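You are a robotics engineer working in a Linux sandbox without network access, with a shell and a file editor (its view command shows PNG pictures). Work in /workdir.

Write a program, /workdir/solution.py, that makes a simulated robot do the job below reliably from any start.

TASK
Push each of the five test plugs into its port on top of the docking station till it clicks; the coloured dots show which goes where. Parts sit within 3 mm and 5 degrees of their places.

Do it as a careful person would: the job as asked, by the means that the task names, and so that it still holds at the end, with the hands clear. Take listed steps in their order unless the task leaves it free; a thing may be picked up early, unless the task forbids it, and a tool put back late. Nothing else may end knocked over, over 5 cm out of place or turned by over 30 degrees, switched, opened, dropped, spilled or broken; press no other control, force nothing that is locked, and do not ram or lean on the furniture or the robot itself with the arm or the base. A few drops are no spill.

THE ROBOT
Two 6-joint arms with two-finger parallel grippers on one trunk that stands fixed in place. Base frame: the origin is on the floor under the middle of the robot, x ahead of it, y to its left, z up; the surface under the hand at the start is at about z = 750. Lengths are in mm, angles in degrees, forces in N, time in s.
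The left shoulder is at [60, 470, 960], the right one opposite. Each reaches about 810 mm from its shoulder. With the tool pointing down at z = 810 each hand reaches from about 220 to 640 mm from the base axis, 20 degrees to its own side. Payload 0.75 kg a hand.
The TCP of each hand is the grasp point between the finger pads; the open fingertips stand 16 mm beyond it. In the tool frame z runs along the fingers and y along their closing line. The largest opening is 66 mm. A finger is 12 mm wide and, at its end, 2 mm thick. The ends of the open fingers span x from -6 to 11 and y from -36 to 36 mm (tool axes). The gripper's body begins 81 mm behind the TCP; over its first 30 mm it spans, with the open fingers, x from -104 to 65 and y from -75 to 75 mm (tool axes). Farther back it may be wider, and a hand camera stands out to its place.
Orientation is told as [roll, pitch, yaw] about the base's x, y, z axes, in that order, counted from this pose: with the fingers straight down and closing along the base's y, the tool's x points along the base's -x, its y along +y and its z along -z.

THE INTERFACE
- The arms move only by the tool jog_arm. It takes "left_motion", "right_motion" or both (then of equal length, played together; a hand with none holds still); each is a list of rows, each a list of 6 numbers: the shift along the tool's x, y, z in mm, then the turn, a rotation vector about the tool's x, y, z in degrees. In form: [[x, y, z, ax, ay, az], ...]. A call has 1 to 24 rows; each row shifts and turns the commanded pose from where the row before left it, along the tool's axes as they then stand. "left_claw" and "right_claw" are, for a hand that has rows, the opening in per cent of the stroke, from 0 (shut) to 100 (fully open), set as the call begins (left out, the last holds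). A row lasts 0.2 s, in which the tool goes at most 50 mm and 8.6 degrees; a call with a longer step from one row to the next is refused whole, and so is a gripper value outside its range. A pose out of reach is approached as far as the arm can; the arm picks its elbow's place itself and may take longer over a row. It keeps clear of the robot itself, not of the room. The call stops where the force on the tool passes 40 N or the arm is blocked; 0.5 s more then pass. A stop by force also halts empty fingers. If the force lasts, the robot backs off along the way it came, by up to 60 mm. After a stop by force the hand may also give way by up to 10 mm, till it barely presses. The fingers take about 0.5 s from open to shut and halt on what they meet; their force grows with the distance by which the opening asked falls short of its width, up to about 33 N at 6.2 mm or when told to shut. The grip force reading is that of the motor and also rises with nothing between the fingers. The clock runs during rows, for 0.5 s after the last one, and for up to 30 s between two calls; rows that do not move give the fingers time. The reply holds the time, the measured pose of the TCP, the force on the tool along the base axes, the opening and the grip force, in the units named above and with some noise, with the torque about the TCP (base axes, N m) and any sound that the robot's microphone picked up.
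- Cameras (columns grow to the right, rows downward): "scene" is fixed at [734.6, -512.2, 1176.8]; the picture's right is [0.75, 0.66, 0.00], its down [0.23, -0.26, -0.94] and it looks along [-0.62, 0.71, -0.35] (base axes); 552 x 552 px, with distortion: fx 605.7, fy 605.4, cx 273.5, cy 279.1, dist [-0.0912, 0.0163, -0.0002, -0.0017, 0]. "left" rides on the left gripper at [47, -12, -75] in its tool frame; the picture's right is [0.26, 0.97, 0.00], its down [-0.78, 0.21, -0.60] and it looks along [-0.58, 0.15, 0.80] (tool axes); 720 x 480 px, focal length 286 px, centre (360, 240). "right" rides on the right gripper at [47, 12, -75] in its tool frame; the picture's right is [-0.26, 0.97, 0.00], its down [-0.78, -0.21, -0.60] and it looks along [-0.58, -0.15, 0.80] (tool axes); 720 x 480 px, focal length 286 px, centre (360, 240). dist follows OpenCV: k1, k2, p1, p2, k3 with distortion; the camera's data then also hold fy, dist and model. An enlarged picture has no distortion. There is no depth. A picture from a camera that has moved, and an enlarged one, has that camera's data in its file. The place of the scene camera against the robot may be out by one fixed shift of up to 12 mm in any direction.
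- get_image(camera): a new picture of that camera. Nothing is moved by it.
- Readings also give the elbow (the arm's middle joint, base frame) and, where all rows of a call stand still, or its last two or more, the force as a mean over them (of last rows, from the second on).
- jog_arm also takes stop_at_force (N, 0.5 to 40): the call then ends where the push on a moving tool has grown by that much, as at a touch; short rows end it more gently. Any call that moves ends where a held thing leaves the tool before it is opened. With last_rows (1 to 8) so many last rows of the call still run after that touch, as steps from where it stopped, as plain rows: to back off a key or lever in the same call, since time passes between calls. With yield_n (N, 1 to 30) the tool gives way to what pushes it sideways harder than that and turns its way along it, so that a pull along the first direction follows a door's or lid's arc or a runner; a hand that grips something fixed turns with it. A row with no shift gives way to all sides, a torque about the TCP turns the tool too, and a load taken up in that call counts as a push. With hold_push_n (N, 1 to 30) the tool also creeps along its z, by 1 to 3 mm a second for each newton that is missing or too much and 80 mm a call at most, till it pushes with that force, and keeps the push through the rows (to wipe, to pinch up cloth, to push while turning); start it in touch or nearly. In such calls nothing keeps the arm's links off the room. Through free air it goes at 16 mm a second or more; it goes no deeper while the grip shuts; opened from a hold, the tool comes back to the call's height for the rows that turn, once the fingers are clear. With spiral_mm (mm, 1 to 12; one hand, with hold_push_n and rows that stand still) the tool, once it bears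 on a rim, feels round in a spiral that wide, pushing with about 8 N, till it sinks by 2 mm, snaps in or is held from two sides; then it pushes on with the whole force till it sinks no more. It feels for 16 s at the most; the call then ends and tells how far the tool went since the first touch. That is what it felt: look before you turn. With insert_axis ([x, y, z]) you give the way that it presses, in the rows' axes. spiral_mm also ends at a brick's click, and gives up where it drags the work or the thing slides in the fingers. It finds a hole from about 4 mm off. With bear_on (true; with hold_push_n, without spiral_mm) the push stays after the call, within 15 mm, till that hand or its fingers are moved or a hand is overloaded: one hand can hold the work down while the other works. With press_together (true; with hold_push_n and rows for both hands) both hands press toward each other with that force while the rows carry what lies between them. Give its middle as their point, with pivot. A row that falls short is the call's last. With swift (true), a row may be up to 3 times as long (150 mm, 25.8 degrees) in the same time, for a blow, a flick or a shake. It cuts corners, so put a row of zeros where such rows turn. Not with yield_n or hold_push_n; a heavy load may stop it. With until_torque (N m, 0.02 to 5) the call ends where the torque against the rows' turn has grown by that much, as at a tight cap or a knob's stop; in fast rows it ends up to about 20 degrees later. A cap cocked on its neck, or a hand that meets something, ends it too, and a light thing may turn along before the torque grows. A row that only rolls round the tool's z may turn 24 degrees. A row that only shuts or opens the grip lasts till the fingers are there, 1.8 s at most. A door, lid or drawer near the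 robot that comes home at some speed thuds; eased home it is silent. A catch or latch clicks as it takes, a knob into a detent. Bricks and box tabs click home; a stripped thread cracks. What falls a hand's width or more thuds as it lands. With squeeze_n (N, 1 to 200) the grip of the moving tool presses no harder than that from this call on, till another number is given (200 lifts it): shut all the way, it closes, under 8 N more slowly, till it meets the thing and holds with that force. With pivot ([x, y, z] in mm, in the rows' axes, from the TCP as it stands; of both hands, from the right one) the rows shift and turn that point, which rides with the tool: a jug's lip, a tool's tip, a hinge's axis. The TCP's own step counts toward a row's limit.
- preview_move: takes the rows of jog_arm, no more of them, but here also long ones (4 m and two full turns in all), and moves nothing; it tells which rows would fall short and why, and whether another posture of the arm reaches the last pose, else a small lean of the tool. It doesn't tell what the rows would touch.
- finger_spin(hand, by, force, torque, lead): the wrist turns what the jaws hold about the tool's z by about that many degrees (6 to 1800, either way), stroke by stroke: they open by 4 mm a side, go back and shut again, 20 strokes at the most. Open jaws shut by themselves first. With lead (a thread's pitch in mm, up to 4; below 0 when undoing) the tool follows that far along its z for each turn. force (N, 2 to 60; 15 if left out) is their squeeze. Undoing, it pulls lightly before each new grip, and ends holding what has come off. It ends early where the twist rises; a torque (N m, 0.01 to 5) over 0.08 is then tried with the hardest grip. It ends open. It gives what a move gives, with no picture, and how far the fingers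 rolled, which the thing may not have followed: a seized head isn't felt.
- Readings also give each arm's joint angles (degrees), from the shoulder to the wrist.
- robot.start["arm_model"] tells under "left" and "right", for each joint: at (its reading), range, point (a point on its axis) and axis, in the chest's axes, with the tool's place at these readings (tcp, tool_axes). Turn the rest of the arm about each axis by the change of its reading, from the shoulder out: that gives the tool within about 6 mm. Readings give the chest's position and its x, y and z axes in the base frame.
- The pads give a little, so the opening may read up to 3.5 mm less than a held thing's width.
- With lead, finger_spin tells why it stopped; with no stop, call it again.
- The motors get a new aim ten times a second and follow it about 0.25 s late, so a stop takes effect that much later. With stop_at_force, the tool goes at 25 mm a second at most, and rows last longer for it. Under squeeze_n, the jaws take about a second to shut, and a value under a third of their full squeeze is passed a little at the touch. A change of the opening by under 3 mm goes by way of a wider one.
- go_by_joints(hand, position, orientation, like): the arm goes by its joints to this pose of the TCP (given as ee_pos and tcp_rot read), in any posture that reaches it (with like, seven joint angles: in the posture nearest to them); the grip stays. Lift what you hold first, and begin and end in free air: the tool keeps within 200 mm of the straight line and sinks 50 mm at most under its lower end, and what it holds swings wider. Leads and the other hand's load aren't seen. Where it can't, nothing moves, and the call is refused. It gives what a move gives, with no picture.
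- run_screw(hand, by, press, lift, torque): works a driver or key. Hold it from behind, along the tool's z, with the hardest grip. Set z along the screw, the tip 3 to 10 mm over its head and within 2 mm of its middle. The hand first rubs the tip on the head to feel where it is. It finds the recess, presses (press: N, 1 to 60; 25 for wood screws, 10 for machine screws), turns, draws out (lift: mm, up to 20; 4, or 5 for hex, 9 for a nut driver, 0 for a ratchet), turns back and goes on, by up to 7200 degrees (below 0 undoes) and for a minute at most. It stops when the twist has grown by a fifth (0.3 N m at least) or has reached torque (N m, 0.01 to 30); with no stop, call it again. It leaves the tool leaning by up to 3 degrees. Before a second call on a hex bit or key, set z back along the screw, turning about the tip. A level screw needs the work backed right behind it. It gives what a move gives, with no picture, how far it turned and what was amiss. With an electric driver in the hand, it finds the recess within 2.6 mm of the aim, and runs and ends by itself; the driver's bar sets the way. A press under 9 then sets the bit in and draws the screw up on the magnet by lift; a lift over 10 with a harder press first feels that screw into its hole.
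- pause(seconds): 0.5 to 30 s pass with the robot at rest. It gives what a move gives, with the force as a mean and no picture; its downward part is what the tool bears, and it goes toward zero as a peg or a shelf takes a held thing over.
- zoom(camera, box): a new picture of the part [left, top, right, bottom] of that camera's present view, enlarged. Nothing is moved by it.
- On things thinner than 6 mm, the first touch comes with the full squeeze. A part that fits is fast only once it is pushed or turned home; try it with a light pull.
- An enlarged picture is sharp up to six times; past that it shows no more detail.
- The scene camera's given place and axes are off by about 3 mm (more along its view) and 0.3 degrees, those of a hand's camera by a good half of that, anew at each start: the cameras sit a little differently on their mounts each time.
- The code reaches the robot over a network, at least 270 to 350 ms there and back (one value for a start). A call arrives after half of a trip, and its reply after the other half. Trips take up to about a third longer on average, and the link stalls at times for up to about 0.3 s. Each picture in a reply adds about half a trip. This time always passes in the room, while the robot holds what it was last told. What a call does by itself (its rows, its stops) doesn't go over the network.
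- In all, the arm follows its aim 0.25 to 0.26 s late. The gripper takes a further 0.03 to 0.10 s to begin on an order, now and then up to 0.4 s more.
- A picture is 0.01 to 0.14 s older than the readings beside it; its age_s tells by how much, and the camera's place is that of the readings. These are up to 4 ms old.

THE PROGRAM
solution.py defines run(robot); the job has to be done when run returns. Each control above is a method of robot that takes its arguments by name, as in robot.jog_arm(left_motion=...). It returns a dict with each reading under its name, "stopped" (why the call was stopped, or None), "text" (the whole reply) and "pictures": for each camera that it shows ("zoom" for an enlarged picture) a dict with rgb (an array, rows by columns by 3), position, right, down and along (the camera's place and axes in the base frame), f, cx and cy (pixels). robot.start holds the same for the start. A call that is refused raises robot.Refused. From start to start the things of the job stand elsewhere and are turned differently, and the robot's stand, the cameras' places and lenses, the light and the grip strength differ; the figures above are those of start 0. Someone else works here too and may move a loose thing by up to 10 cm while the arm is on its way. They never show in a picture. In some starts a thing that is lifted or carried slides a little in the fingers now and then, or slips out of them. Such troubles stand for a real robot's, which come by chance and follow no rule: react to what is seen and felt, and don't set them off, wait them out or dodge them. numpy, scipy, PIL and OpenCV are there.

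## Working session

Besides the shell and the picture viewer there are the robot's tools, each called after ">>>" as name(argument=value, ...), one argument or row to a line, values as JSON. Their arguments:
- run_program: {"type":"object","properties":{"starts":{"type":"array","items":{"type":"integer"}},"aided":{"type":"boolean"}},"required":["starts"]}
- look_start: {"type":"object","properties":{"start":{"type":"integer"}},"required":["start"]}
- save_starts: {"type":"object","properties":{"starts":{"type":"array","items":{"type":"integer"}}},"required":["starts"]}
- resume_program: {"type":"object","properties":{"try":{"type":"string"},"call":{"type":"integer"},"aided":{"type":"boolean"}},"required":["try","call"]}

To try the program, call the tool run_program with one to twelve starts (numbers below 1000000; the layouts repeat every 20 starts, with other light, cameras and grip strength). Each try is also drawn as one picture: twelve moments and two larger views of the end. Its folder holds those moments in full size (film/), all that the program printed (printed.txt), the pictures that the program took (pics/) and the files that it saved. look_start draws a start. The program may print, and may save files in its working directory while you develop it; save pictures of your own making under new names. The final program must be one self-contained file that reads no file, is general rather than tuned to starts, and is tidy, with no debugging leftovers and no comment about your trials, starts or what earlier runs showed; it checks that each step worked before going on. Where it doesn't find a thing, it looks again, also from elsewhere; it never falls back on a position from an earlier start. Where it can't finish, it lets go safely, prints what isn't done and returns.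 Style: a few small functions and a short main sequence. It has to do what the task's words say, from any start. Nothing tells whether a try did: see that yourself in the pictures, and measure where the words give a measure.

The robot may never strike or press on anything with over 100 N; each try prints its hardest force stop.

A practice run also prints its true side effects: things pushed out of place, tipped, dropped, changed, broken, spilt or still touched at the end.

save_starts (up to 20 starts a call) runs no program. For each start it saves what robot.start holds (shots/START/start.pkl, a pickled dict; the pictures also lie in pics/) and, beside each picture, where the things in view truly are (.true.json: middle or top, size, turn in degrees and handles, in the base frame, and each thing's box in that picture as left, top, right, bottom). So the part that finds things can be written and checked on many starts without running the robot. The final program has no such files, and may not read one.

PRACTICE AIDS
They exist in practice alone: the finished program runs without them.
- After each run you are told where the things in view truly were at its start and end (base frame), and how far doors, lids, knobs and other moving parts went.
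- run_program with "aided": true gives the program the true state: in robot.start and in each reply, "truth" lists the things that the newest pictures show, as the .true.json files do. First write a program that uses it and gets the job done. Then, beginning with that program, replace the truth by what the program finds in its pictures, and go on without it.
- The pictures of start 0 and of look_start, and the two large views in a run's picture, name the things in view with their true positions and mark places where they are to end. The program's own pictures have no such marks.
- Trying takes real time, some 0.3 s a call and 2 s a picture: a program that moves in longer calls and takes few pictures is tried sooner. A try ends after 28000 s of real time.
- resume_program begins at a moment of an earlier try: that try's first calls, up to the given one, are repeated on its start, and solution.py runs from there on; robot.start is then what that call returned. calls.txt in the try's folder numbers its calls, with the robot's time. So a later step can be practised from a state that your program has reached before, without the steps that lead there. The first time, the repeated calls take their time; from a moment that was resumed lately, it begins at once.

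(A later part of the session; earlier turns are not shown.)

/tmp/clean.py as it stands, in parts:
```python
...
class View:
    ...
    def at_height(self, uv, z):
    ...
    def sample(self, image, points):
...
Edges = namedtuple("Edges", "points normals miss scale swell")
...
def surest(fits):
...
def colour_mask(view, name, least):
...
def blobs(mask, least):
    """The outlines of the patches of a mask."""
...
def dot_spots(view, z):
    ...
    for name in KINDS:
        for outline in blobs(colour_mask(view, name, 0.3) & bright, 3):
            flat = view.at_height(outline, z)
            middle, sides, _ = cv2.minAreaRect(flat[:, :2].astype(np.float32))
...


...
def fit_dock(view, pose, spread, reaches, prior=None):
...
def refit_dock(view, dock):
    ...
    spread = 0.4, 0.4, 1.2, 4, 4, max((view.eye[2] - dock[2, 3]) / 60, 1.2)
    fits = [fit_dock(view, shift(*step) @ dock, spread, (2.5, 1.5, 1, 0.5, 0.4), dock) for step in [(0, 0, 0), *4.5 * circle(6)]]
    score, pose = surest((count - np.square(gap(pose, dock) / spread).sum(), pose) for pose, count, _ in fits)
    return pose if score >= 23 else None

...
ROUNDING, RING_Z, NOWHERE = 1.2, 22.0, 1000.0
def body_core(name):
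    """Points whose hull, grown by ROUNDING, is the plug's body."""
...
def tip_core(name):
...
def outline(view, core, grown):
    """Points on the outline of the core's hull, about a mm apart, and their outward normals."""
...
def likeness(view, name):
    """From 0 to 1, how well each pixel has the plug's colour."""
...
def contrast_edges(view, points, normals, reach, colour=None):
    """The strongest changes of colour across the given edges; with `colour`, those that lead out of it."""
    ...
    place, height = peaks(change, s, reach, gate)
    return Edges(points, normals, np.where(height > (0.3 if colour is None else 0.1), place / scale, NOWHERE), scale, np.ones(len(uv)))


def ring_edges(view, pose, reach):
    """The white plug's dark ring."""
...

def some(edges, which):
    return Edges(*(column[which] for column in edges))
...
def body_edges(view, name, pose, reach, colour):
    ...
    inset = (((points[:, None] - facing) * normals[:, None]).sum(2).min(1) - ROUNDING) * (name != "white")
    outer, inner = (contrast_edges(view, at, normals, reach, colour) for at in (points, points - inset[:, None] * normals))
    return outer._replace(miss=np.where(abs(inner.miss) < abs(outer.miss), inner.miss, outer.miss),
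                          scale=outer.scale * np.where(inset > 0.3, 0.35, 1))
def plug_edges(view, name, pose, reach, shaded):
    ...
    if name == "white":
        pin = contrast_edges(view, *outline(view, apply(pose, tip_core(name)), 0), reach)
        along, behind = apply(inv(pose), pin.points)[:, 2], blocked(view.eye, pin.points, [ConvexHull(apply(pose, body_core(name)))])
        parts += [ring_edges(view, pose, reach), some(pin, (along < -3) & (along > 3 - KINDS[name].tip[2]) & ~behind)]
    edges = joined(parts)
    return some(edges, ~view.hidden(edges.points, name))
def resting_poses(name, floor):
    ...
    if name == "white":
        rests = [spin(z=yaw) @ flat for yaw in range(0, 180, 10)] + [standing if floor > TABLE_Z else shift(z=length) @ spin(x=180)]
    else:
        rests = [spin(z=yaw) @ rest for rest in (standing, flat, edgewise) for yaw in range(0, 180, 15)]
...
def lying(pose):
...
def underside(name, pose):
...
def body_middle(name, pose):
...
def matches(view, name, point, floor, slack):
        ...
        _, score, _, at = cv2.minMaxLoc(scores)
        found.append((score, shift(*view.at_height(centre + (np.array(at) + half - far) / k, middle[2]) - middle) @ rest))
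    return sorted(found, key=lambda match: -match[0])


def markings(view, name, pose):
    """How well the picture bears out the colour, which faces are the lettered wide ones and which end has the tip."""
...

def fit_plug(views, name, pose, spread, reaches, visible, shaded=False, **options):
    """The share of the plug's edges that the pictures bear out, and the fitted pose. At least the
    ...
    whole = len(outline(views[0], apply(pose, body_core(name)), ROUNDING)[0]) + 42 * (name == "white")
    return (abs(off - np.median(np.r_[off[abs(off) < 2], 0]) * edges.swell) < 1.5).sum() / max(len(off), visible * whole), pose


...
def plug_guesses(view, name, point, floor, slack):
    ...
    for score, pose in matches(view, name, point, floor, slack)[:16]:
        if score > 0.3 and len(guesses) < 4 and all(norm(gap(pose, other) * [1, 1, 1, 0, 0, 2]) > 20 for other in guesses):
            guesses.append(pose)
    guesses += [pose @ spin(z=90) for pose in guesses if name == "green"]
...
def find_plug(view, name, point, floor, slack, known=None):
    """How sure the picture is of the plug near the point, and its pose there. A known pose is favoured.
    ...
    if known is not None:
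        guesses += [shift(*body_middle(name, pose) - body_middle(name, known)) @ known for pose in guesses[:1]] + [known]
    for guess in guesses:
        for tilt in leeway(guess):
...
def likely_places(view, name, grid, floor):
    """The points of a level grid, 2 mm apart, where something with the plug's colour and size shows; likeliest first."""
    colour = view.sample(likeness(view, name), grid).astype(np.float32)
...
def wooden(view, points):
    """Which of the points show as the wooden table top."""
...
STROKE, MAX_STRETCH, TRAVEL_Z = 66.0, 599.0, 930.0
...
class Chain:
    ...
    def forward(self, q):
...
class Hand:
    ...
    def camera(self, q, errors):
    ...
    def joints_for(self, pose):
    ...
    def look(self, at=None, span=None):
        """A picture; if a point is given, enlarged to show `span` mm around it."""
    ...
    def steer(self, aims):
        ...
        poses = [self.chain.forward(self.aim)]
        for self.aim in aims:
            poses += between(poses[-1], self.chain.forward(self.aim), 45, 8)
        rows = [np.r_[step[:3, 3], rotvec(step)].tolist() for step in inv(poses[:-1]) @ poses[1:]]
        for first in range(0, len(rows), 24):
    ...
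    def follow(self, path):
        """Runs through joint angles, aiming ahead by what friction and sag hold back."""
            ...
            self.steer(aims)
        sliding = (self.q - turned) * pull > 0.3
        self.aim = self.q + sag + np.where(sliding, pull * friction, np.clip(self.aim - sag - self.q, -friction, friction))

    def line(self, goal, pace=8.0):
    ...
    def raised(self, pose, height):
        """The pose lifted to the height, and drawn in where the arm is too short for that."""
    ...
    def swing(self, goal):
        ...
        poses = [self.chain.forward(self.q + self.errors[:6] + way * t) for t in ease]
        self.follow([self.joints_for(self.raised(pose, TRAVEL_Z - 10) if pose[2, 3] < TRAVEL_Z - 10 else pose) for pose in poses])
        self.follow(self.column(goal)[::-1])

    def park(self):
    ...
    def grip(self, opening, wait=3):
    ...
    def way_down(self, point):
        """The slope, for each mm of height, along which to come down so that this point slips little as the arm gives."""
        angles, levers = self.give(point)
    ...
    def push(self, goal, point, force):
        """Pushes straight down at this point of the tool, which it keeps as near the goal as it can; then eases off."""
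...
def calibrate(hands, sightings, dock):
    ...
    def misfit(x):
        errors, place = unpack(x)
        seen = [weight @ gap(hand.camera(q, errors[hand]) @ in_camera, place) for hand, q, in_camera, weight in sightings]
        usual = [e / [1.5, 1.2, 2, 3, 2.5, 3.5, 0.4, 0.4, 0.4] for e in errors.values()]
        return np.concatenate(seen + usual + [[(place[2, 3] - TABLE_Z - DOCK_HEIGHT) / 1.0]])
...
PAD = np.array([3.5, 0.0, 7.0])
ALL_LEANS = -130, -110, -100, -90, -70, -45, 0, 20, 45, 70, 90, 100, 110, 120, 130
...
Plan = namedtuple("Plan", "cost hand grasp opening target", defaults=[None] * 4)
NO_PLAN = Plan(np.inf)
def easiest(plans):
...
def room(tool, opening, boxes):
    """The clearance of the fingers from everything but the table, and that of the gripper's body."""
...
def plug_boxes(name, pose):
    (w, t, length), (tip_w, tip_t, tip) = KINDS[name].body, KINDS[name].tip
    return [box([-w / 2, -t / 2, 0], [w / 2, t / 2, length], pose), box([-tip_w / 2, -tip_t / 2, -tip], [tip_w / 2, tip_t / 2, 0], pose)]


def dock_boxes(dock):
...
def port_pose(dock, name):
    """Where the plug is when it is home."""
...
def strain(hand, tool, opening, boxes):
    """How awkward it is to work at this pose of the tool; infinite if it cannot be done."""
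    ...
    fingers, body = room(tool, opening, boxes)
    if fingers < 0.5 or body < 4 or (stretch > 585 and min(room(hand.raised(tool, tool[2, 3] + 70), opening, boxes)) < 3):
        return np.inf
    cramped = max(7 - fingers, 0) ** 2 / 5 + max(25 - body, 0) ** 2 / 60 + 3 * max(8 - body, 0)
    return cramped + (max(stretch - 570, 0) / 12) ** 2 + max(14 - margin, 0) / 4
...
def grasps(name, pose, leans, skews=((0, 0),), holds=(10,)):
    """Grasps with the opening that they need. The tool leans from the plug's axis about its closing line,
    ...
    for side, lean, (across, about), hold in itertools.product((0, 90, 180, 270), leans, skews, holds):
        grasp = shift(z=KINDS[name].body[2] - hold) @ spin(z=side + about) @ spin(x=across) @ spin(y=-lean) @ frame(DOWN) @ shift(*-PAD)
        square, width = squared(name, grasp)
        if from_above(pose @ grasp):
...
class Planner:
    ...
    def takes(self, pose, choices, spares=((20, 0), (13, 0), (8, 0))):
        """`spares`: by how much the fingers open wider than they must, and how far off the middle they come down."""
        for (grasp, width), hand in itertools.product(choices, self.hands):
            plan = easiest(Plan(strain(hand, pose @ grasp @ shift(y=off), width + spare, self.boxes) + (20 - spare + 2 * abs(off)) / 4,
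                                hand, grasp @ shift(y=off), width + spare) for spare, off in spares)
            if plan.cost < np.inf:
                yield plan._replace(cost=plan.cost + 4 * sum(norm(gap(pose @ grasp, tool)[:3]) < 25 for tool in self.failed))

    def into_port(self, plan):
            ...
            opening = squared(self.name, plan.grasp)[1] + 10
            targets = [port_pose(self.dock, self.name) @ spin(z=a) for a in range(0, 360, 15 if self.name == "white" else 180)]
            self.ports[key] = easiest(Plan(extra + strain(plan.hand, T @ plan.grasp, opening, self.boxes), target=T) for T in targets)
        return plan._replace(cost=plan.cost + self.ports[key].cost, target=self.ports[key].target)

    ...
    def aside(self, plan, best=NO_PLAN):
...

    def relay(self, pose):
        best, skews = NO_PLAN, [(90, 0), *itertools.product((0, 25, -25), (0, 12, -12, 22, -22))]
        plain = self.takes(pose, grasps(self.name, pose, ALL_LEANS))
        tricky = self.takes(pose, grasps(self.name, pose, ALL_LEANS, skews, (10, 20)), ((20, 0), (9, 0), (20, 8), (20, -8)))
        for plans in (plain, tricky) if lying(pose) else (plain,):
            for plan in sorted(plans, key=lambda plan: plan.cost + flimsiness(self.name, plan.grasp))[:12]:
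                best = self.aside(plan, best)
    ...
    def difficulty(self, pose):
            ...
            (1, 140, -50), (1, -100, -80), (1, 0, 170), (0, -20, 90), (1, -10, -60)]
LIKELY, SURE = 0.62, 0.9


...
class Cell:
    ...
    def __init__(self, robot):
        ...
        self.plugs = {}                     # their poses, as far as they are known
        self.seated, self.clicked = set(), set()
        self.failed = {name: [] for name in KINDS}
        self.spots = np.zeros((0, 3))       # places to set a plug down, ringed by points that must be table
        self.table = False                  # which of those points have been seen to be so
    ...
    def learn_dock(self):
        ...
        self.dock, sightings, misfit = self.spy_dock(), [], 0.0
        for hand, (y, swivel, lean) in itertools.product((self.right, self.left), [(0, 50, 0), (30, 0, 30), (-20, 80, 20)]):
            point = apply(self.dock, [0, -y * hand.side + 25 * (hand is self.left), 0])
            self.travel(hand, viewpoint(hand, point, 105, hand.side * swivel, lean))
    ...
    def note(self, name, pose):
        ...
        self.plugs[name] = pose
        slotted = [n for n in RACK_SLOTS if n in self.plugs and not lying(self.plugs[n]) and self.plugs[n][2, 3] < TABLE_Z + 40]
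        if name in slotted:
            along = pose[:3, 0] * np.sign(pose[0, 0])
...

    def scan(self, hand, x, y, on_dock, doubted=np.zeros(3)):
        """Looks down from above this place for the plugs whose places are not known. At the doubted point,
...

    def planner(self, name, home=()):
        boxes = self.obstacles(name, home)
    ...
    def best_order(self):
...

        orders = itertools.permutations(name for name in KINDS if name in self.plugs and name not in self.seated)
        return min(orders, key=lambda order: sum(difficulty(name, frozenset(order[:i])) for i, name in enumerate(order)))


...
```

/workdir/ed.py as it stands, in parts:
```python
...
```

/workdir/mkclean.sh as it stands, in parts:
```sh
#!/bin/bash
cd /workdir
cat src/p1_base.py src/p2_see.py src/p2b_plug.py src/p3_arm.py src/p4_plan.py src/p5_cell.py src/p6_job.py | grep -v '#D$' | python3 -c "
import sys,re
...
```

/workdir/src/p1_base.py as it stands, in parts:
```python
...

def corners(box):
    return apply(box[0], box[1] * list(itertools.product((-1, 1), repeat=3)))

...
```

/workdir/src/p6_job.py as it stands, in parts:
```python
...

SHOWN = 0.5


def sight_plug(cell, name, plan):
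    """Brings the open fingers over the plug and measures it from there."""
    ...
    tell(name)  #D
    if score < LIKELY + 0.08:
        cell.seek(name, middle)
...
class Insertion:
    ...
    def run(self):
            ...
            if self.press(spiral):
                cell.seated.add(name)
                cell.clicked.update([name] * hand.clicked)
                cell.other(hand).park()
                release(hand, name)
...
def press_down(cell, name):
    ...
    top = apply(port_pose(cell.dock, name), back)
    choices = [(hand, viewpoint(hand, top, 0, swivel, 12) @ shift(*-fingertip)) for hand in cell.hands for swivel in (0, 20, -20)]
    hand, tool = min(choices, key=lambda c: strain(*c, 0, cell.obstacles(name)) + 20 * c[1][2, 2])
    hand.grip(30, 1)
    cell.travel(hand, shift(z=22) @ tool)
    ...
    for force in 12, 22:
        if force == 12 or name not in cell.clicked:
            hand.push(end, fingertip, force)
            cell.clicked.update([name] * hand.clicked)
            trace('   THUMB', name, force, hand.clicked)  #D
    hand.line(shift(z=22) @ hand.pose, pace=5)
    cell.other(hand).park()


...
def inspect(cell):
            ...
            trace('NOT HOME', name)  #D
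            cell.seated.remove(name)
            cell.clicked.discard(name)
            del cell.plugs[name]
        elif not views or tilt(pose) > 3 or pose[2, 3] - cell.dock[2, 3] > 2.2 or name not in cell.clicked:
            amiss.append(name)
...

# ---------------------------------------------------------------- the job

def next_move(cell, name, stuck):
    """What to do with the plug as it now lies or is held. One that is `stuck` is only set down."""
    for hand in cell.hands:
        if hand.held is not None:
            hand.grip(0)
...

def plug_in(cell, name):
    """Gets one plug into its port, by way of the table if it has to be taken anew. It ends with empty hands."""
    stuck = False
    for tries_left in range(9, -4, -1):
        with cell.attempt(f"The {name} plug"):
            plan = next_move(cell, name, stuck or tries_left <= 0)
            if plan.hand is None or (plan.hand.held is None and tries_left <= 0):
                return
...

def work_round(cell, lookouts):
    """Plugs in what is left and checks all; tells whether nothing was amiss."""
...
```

```bash
cd /workdir; rm -rf src_old3; cp -r src src_old3; python3 - <<'E'
from ed import sub,cut
sub('src/p1_base.py',("""def corners(box):
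    return apply(box[0], box[1] * list(itertools.product((-1, 1), repeat=3)))""","""def corners(solid):
    pose, halves = solid
    return apply(pose, halves * list(itertools.product((-1, 1), repeat=3)))"""))
sub('src/p2_see.py',("""    fits = [fit_dock(view, shift(*step) @ dock, spread, (2.5, 1.5, 1, 0.5, 0.4), dock) for step in [(0, 0, 0), *4.5 * circle(6)]]
""","""    guesses = [shift(*step) @ dock for step in [(0, 0, 0), *4.5 * circle(6)]]
    fits = [fit_dock(view, guess, spread, (2.5, 1.5, 1, 0.5, 0.4), dock) for guess in guesses]
"""),
("""        for outline in blobs(colour_mask(view, name, 0.3) & bright, 3):
            flat = view.at_height(outline, z)""","""        for contour in blobs(colour_mask(view, name, 0.3) & bright, 3):
            flat = view.at_height(contour, z)"""))
sub('src/p2b_plug.py',
("""    return Edges(points, normals, np.where(height > (0.3 if colour is None else 0.1), place / scale, NOWHERE), scale, np.ones(len(uv)))
""","""    miss = np.where(height > (0.3 if colour is None else 0.1), place / scale, NOWHERE)
    return Edges(points, normals, miss, scale, np.ones(len(uv)))
"""),
("""    outer, inner = (contrast_edges(view, at, normals, reach, colour) for at in (points, points - inset[:, None] * normals))
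""","""    outer = contrast_edges(view, points, normals, reach, colour)
    inner = contrast_edges(view, points - inset[:, None] * normals, normals, reach, colour)
"""),
("""def some(edges, which):""",'''def pin_edges(view, pose, reach):
    """The sides of the white plug's pin."""
    pin = contrast_edges(view, *outline(view, apply(pose, tip_core("white")), 0), reach)
    along = apply(inv(pose), pin.points)[:, 2]
    behind = blocked(view.eye, pin.points, [ConvexHull(apply(pose, body_core("white")))])
    return some(pin, (along < -3) & (along > 3 - KINDS["white"].tip[2]) & ~behind)


def some(edges, which):'''),
("""        pin = contrast_edges(view, *outline(view, apply(pose, tip_core(name)), 0), reach)
        along, behind = apply(inv(pose), pin.points)[:, 2], blocked(view.eye, pin.points, [ConvexHull(apply(pose, body_core(name)))])
        parts += [ring_edges(view, pose, reach), some(pin, (along < -3) & (along > 3 - KINDS[name].tip[2]) & ~behind)]
""","""        parts += [ring_edges(view, pose, reach), pin_edges(view, pose, reach)]
"""),
("""        rests = [spin(z=yaw) @ flat for yaw in range(0, 180, 10)] + [standing if floor > TABLE_Z else shift(z=length) @ spin(x=180)]
""","""        upright = standing if floor > TABLE_Z else shift(z=length) @ spin(x=180)
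        rests = [spin(z=yaw) @ flat for yaw in range(0, 180, 10)] + [upright]
"""),
("""        found.append((score, shift(*view.at_height(centre + (np.array(at) + half - far) / k, middle[2]) - middle) @ rest))
""","""        place = view.at_height(centre + (np.array(at) + half - far) / k, middle[2])
        found.append((score, shift(*place - middle) @ rest))
"""),
("""    return (abs(off - np.median(np.r_[off[abs(off) < 2], 0]) * edges.swell) < 1.5).sum() / max(len(off), visible * whole), pose
""","""    blur = np.median(np.r_[off[abs(off) < 2], 0])
    return (abs(off - blur * edges.swell) < 1.5).sum() / max(len(off), visible * whole), pose
"""),
("""        if score > 0.3 and len(guesses) < 4 and all(norm(gap(pose, other) * [1, 1, 1, 0, 0, 2]) > 20 for other in guesses):
""","""        distinct = all(norm(gap(pose, other) * [1, 1, 1, 0, 0, 2]) > 20 for other in guesses)
        if score > 0.3 and len(guesses) < 4 and distinct:
"""),
("""        guesses += [shift(*body_middle(name, pose) - body_middle(name, known)) @ known for pose in guesses[:1]] + [known]
""","""        moved = [shift(*body_middle(name, pose) - body_middle(name, known)) @ known for pose in guesses[:1]]
        guesses += [*moved, known]
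"""),
('''"""The points of a level grid, 2 mm apart, where something with the plug's colour and size shows; likeliest first."""''','''"""Where on a level grid, 2 mm apart, something with the plug's colour and size shows; likeliest first."""'''))
cut('src/p2b_plug.py',"def markings(","def fit_plug(",'''def face_grid():
    """Shares of a face's width, from its middle, and of its length."""
    return (g.ravel() for g in np.meshgrid(np.linspace(-0.3, 0.3, 9), np.linspace(0.15, 0.85, 21)))


def lettering(view, name, pose):
    """How well the picture bears out that the wide faces are lettered and the narrow ones plain."""
    (w, t, length), (a, b) = KINDS[name].body, face_grid()
    x, y, _ = unit(apply(inv(pose), view.eye))
    narrow = np.c_[np.full_like(a, w / 2 * np.sign(x)), a * t, b * length]
    wide = np.c_[a * w, np.full_like(a, t / 2 * np.sign(y)), b * length]
    score = 0.0
    for points, weight in (narrow, -abs(x)), (wide, abs(y)):
        rgb = np.array([view.sample(view.rgb[..., k], apply(pose, points)) for k in range(3)])
        lettered = rgb.min(0).std() / (rgb.max(0).mean() + 5)
        score += (abs(weight) > 0.15) * 2.5 * weight * (min(lettered, 0.2) - 0.09)
    return score


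def bare_tip(view, name, pose):
    """How well the picture bears out a metal tip that stands free."""
    (w, t, length), (a, b) = KINDS[name].tip, face_grid()
    around = outline(view, apply(pose, tip_core(name)), 2.5)[0]
    around = around[np.argsort(around @ pose[:3, 2])[:len(around) // 2]]
    within = apply(pose, np.c_[a * w, a * t, -(0.3 + 0.7 * b) * length])
    metal, beside = (view.sample(likeness(view, "white"), points).mean() for points in (within, around))
    return 0.4 * (metal - 0.4) - 0.35 * beside


def markings(view, name, pose):
    """How well the picture bears out the plug's colour, and which way round it is."""
    (w, t, length), (a, b) = KINDS[name].body, face_grid()
    score = min(view.sample(likeness(view, name), apply(pose, np.c_[a * w, a * t, b * length])).mean() - 0.3, 0)
    if name != "white":
        score += lettering(view, name, pose)
    return score if pose[2, 2] > 0.7 else score + bare_tip(view, name, pose)


''')
sub('src/p3_arm.py',
("""        for self.aim in aims:
            poses += between(poses[-1], self.chain.forward(self.aim), 45, 8)
""","""        for aim in aims:
            poses += between(poses[-1], self.chain.forward(aim), 45, 8)
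            self.aim = aim
"""),
("""        sliding = (self.q - turned) * pull > 0.3
        self.aim = self.q + sag + np.where(sliding, pull * friction, np.clip(self.aim - sag - self.q, -friction, friction))
""","""        sliding, lead = (self.q - turned) * pull > 0.3, np.clip(self.aim - sag - self.q, -friction, friction)
        self.aim = self.q + sag + np.where(sliding, pull * friction, lead)
"""),
("""        self.follow([self.joints_for(self.raised(pose, TRAVEL_Z - 10) if pose[2, 3] < TRAVEL_Z - 10 else pose) for pose in poses])
""","""        low = TRAVEL_Z - 10
        self.follow([self.joints_for(self.raised(pose, low) if pose[2, 3] < low else pose) for pose in poses])
"""),
('''"""The slope, for each mm of height, along which to come down so that this point slips little as the arm gives."""''','''"""The slope, per mm of height, along which to come down so that this point slips little as the arm gives."""'''),
("""        seen = [weight @ gap(hand.camera(q, errors[hand]) @ in_camera, place) for hand, q, in_camera, weight in sightings]
""","""        seen = [weight @ gap(hand.camera(q, errors[hand]) @ pose, place) for hand, q, pose, weight in sightings]
"""))
sub('src/p4_plan.py',
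("""    return [box([-w / 2, -t / 2, 0], [w / 2, t / 2, length], pose), box([-tip_w / 2, -tip_t / 2, -tip], [tip_w / 2, tip_t / 2, 0], pose)]
""","""    return [box([-w / 2, -t / 2, 0], [w / 2, t / 2, length], pose),
            box([-tip_w / 2, -tip_t / 2, -tip], [tip_w / 2, tip_t / 2, 0], pose)]
"""),
("""    if fingers < 0.5 or body < 4 or (stretch > 585 and min(room(hand.raised(tool, tool[2, 3] + 70), opening, boxes)) < 3):
        return np.inf
""","""    if fingers < 0.5 or body < 4:
        return np.inf
    if stretch > 585 and min(room(hand.raised(tool, tool[2, 3] + 70), opening, boxes)) < 3:
        return np.inf
"""),
("""        grasp = shift(z=KINDS[name].body[2] - hold) @ spin(z=side + about) @ spin(x=across) @ spin(y=-lean) @ frame(DOWN) @ shift(*-PAD)
""","""        slant = spin(z=side + about) @ spin(x=across) @ spin(y=-lean) @ frame(DOWN)
        grasp = shift(z=KINDS[name].body[2] - hold) @ slant @ shift(*-PAD)
"""),
("""            plan = easiest(Plan(strain(hand, pose @ grasp @ shift(y=off), width + spare, self.boxes) + (20 - spare + 2 * abs(off)) / 4,
                                hand, grasp @ shift(y=off), width + spare) for spare, off in spares)
            if plan.cost < np.inf:
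                yield plan._replace(cost=plan.cost + 4 * sum(norm(gap(pose @ grasp, tool)[:3]) < 25 for tool in self.failed))
""","""            failures = sum(norm(gap(pose @ grasp, tool)[:3]) < 25 for tool in self.failed)
            plans = []
            for spare, off in spares:
                cost = strain(hand, pose @ grasp @ shift(y=off), width + spare, self.boxes) + 4 * failures
                plans.append(Plan(cost + (20 - spare + 2 * abs(off)) / 4, hand, grasp @ shift(y=off), width + spare))
            if easiest(plans).cost < np.inf:
                yield easiest(plans)
"""),
("""            targets = [port_pose(self.dock, self.name) @ spin(z=a) for a in range(0, 360, 15 if self.name == "white" else 180)]
            self.ports[key] = easiest(Plan(extra + strain(plan.hand, T @ plan.grasp, opening, self.boxes), target=T) for T in targets)
""","""            yaws = range(0, 360, 15 if self.name == "white" else 180)
            self.ports[key] = easiest(Plan(extra + strain(plan.hand, T @ plan.grasp, opening, self.boxes), target=T)
                                      for T in [port_pose(self.dock, self.name) @ spin(z=yaw) for yaw in yaws])
"""),
("""        tricky = self.takes(pose, grasps(self.name, pose, ALL_LEANS, skews, (10, 20)), ((20, 0), (9, 0), (20, 8), (20, -8)))
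""","""        tricky = self.takes(pose, grasps(self.name, pose, ALL_LEANS, skews, (10, 20)),
                            ((20, 0), (9, 0), (20, 8), (20, -8)))
"""),
("""    def relay(self, pose):
""","""    def relay(self, pose):
        \"\"\"The easiest way to put the plug where it can be taken better.\"\"\"
"""))
sub('src/p5_cell.py',
("""        for hand, (y, swivel, lean) in itertools.product((self.right, self.left), [(0, 50, 0), (30, 0, 30), (-20, 80, 20)]):
""","""        for hand, (y, swivel, lean) in itertools.product((self.right, self.left), DOCK_VIEWS):
"""),
("""LIKELY, SURE = 0.62, 0.9
""","""# From where the dock is seen to calibrate a hand: the place along it, and the tool's swivel and lean.
DOCK_VIEWS = (0, 50, 0), (30, 0, 30), (-20, 80, 20)
# Scores of a sight of a plug.
SHOWN, LIKELY, CLEAR, SURE = 0.5, 0.62, 0.7, 0.9
"""),
("""        slotted = [n for n in RACK_SLOTS if n in self.plugs and not lying(self.plugs[n]) and self.plugs[n][2, 3] < TABLE_Z + 40]
""","""        slotted = [n for n, T in self.plugs.items() if n in RACK_SLOTS and not lying(T) and T[2, 3] < TABLE_Z + 40]
"""),
("""        orders = itertools.permutations(name for name in KINDS if name in self.plugs and name not in self.seated)
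        return min(orders, key=lambda order: sum(difficulty(name, frozenset(order[:i])) for i, name in enumerate(order)))
""","""        left = [name for name in KINDS if name in self.plugs and name not in self.seated]
        return min(itertools.permutations(left),
                   key=lambda order: sum(difficulty(name, frozenset(order[:i])) for i, name in enumerate(order)))
"""))
cut('src/p5_cell.py',"    def scan(","    def planner(",'''    def spot(self, hand, name, points, floor, doubted):
        """Has a closer look for the plug at these points. At the doubted point, only a sure sight counts."""
        sights = []
        for point in points:
            tag('far ' + name)  #D
            score, pose = find_plug(self.look(hand, point, 90), name, point, floor, 20)
            if score > (SURE if doubted is not None and norm(point - doubted) < 16 else LIKELY):
                sights.append((score, pose))
            if score > SURE:
                break
        if sights:
            self.note(name, surest(sights)[1])
            tell(name)  #D

    def scan(self, hand, x, y, on_dock=True, doubted=None):
        """Looks down from above this place for the plugs whose places are not known."""
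        self.travel(hand, shift(x, y, 1030) @ spin(y=15 * (x < self.dock[0, 3] - 50)) @ frame(DOWN))
        if hand.width < STROKE - 3:
            hand.grip(STROKE)
        tag('scan')  #D
        view = self.look(hand)
        rings = self.spots[:, None] + np.vstack([circle(20) * r for r in (12, 28, 45)])
        self.table |= wooden(view, rings.reshape(-1, 3)).reshape(rings.shape[:2])
        floors = [(TABLE_Z, (-170, 230, 2), (-170, 500, 2)), (self.dock[2, 3], (-40, 40, 2), (-150, 150, 2))]
        for name, (floor, xs, ys) in itertools.product(KINDS, floors if on_dock else floors[:1]):
            if name not in self.plugs:
                grid = level_grid(self.dock, xs, ys, floor + KINDS[name].body[1])
                self.spot(hand, name, likely_places(self.screened(view), name, grid, floor), floor, doubted)

    def lookouts(self):
        return [(self.hands[i], *apply(self.dock, [x, y, 0])[:2]) for i, x, y in LOOKOUTS]

    def survey(self):
        """Looks over the table until all plugs are found; the first time, from four places at least."""
        least = 0 if self.plugs else 4
        for count, place in enumerate(self.lookouts()):
            if count < least or len(self.plugs) < len(KINDS):
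                self.scan(*place, on_dock=count >= least)

    def seek(self, name, near):
        """Forgets where a plug was and looks for it, beginning near this point. A poor sight of it at
        that very point counts only if it shows nowhere else."""
        hand = min(self.hands, key=lambda hand: norm(hand.chain.shoulder - near))
        places = sorted(self.lookouts(), key=lambda place: norm(near[:2] - place[1:] - [50, 0]))
        places.insert(0, (hand, max(near[0] - 60, 260), near[1]))
        self.plugs.pop(name, None)
        for count, place in enumerate(places + places[:3]):
            if name not in self.plugs:
                self.scan(*place, doubted=near if count < len(places) else None)

''')
sub('src/p6_job.py',("""SHOWN = 0.5


""",""),("score < LIKELY + 0.08","score < CLEAR"),
("""                cell.seated.add(name)
                cell.clicked.update([name] * hand.clicked)
""","""                cell.seated[name] = hand.clicked
"""),
("""    choices = [(hand, viewpoint(hand, top, 0, swivel, 12) @ shift(*-fingertip)) for hand in cell.hands for swivel in (0, 20, -20)]
""","""    choices = [(hand, viewpoint(hand, top, 0, swivel, 12) @ shift(*-fingertip))
               for hand in cell.hands for swivel in (0, 20, -20)]
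"""),
("""        if force == 12 or name not in cell.clicked:
            hand.push(end, fingertip, force)
            cell.clicked.update([name] * hand.clicked)
            trace('   THUMB', name, force, hand.clicked)  #D
""","""        hand.push(end, fingertip, force)
        cell.seated[name] |= hand.clicked
        trace('   THUMB', name, force, hand.clicked)  #D
        if cell.seated[name]:
            break
"""),
("""            cell.seated.remove(name)
            cell.clicked.discard(name)
            del cell.plugs[name]
""","""            del cell.seated[name], cell.plugs[name]
"""),
("or name not in cell.clicked:\n            amiss","or not cell.seated[name]:\n            amiss"))
sub('src/p5_cell.py',("""        self.seated, self.clicked = set(), set()
        self.failed = {name: [] for name in KINDS}
""","""        self.seated = {}                    # those in their ports, and whether they have clicked
        self.failed = {name: [] for name in KINDS}
"""))
cut('src/p6_job.py',"def next_move(","def plug_in(",'''def move_held(cell, hand, name, stuck):
    """Where to take the plug that the hand holds; at worst, back to where it came from. One that is `stuck`
    is only set down."""
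    planner, held, back = cell.planner(name), Plan(0, hand, inv(hand.held)), hand.source @ hand.held
    plan = NO_PLAN if stuck else planner.into_port(held)
    back = shift(z=underside(name, cell.plugs[name]) - underside(name, back)) @ back
    return plan if plan.cost < 20 else easiest([plan, planner.aside(held), held._replace(cost=1000, target=back)])


def next_move(cell, name, stuck):
    """What to do with the plug as it now lies or is held."""
    for hand in cell.hands:
        if hand.held is not None:
            hand.grip(0)
            if not empty(hand, name):
                return move_held(cell, hand, name, stuck)
            hand.held = None
            cell.seek(name, hand.pose[:3, 3])
    for again in False, True:
        if again and name in cell.plugs:
            cell.seek(name, body_middle(name, cell.plugs[name]))
        plan = cell.planner(name).plan(cell.plugs[name]) if name in cell.plugs else NO_PLAN
        if plan.cost < np.inf:
            return plan
    return NO_PLAN


''')
cut('src/p6_job.py',"def work_round(",None,'''def work_round(cell):
    """Plugs in what is left and checks all; returns the plugs that are not seen to be home."""
    if not cell.calibrated:
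        cell.learn_dock()
    cell.survey()
    for name in cell.best_order():
        plug_in(cell, name)
        if name in cell.seated and not cell.seated[name]:
            press_down(cell, name)
    amiss = inspect(cell)
    for name in amiss:
        press_down(cell, name)
    return [name for name in KINDS if name in amiss or name not in cell.seated]


def run(robot):
    cell, left = Cell(robot), list(KINDS)
    _T['truth'] = robot.start.get('truth')  #D
    for _ in range(ROUNDS):
        with cell.attempt("The job"):
            left = work_round(cell)
        if not left:
            break
    for hand in cell.hands:
        with cell.attempt("Clearing the hands"):
            hand.park()
    print("Not seen to be home: " + ", ".join(left) if left else "All five plugs clicked home.")
''')
sub('src/p6_job.py',("""# ---------------------------------------------------------------- the job

""","""# ---------------------------------------------------------------- the job

ROUNDS, TRIES = 5, 9


"""),("range(9, -4, -1)","range(TRIES, -4, -1)"))
E
grep -n "clicked" src/p5_cell.py src/p6_job.py; ./mkclean.sh /tmp/clean.py; awk 'length>120' /tmp/clean.py; python3 t56.py 018_start26 017_start3 018_start29 017_start1 | diff - o2.txt && echo same
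```

```text
src/p5_cell.py:52:        self.seated = {}                    # those in their ports, and whether they have clicked
src/p6_job.py:192:        hand.clicked = False
src/p6_job.py:194:        trace('   FELT', self.name, '-', hand.clicked, self.miss)  #D
src/p6_job.py:198:            if hand.clicked and (not shown or tilt(hand.pose @ hand.held) < 3):
src/p6_job.py:201:                return hand.clicked
src/p6_job.py:204:                trace('   PUSHED', self.name, force, hand.clicked, self.miss)  #D
src/p6_job.py:215:                cell.seated[name] = hand.clicked
src/p6_job.py:238:    hand.clicked = False
src/p6_job.py:242:        cell.seated[name] |= hand.clicked
src/p6_job.py:243:        trace('   THUMB', name, force, hand.clicked)  #D
src/p6_job.py:370:    print("Not seen to be home: " + ", ".join(left) if left else "All five plugs clicked home.")
same
```

```bash
cd /workdir; python3 - <<'E'
from ed import sub
sub('src/p6_job.py',('''    """Gets one plug into its port, by way of the table if it has to be taken anew. It ends with empty hands."""''','''    """Gets one plug into its port, by way of the table if it has to be taken anew. Once the tries are used up,
    it is only set down, so that the hands end empty."""'''),
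("    for tries_left in range(TRIES, -4, -1):","    for used_up in [False] * TRIES + [True] * 4:"),
("stuck or tries_left <= 0)","stuck or used_up)"),("plan.hand.held is None and tries_left <= 0","plan.hand.held is None and used_up"))
E
./mkclean.sh; md5sum solution.py; sed -n '/^# -* the job/,$p' solution.py
```

```text
dafe245bfa96133d0959d519d89b61a7  solution.py
# ---------------------------------------------------------------- the job

ROUNDS, TRIES = 5, 9


def move_held(cell, hand, name, stuck):
    """Where to take the plug that the hand holds; at worst, back to where it came from. One that is `stuck`
    is only set down."""
    planner, held, back = cell.planner(name), Plan(0, hand, inv(hand.held)), hand.source @ hand.held
    plan = NO_PLAN if stuck else planner.into_port(held)
    back = shift(z=underside(name, cell.plugs[name]) - underside(name, back)) @ back
    return plan if plan.cost < 20 else easiest([plan, planner.aside(held), held._replace(cost=1000, target=back)])


def next_move(cell, name, stuck):
    """What to do with the plug as it now lies or is held."""
    for hand in cell.hands:
        if hand.held is not None:
            hand.grip(0)
            if not empty(hand, name):
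                return move_held(cell, hand, name, stuck)
            hand.held = None
            cell.seek(name, hand.pose[:3, 3])
    for again in False, True:
        if again and name in cell.plugs:
            cell.seek(name, body_middle(name, cell.plugs[name]))
        plan = cell.planner(name).plan(cell.plugs[name]) if name in cell.plugs else NO_PLAN
        if plan.cost < np.inf:
            return plan
    return NO_PLAN


def plug_in(cell, name):
    """Gets one plug into its port, by way of the table if it has to be taken anew. Once the tries are used up,
    it is only set down, so that the hands end empty."""
    stuck = False
    for used_up in [False] * TRIES + [True] * 4:
        with cell.attempt(f"The {name} plug"):
            plan = next_move(cell, name, stuck or used_up)
            if plan.hand is None or (plan.hand.held is None and used_up):
                return
            if plan.hand.held is None:
                take(cell, name, plan)
            if plan.target[2, 3] < cell.dock[2, 3] - 10:
                set_down(cell, name, plan)
            elif Insertion(cell, name, plan).run():
                return
            stuck = plan.hand.held is not None
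    for hand in cell.hands:
        if hand.held is not None:
            release(hand, name)


def work_round(cell):
    """Plugs in what is left and checks all; returns the plugs that are not seen to be home."""
    if not cell.calibrated:
        cell.learn_dock()
    cell.survey()
    for name in cell.best_order():
        plug_in(cell, name)
        if name in cell.seated and not cell.seated[name]:
            press_down(cell, name)
    amiss = inspect(cell)
    for name in amiss:
        press_down(cell, name)
    return [name for name in KINDS if name in amiss or name not in cell.seated]


def run(robot):
    cell, left = Cell(robot), list(KINDS)
    for _ in range(ROUNDS):
        with cell.attempt("The job"):
            left = work_round(cell)
        if not left:
            break
    for hand in cell.hands:
        with cell.attempt("Clearing the hands"):
            hand.park()
    print("Not seen to be home: " + ", ".join(left) if left else "All five plugs clicked home.")
```

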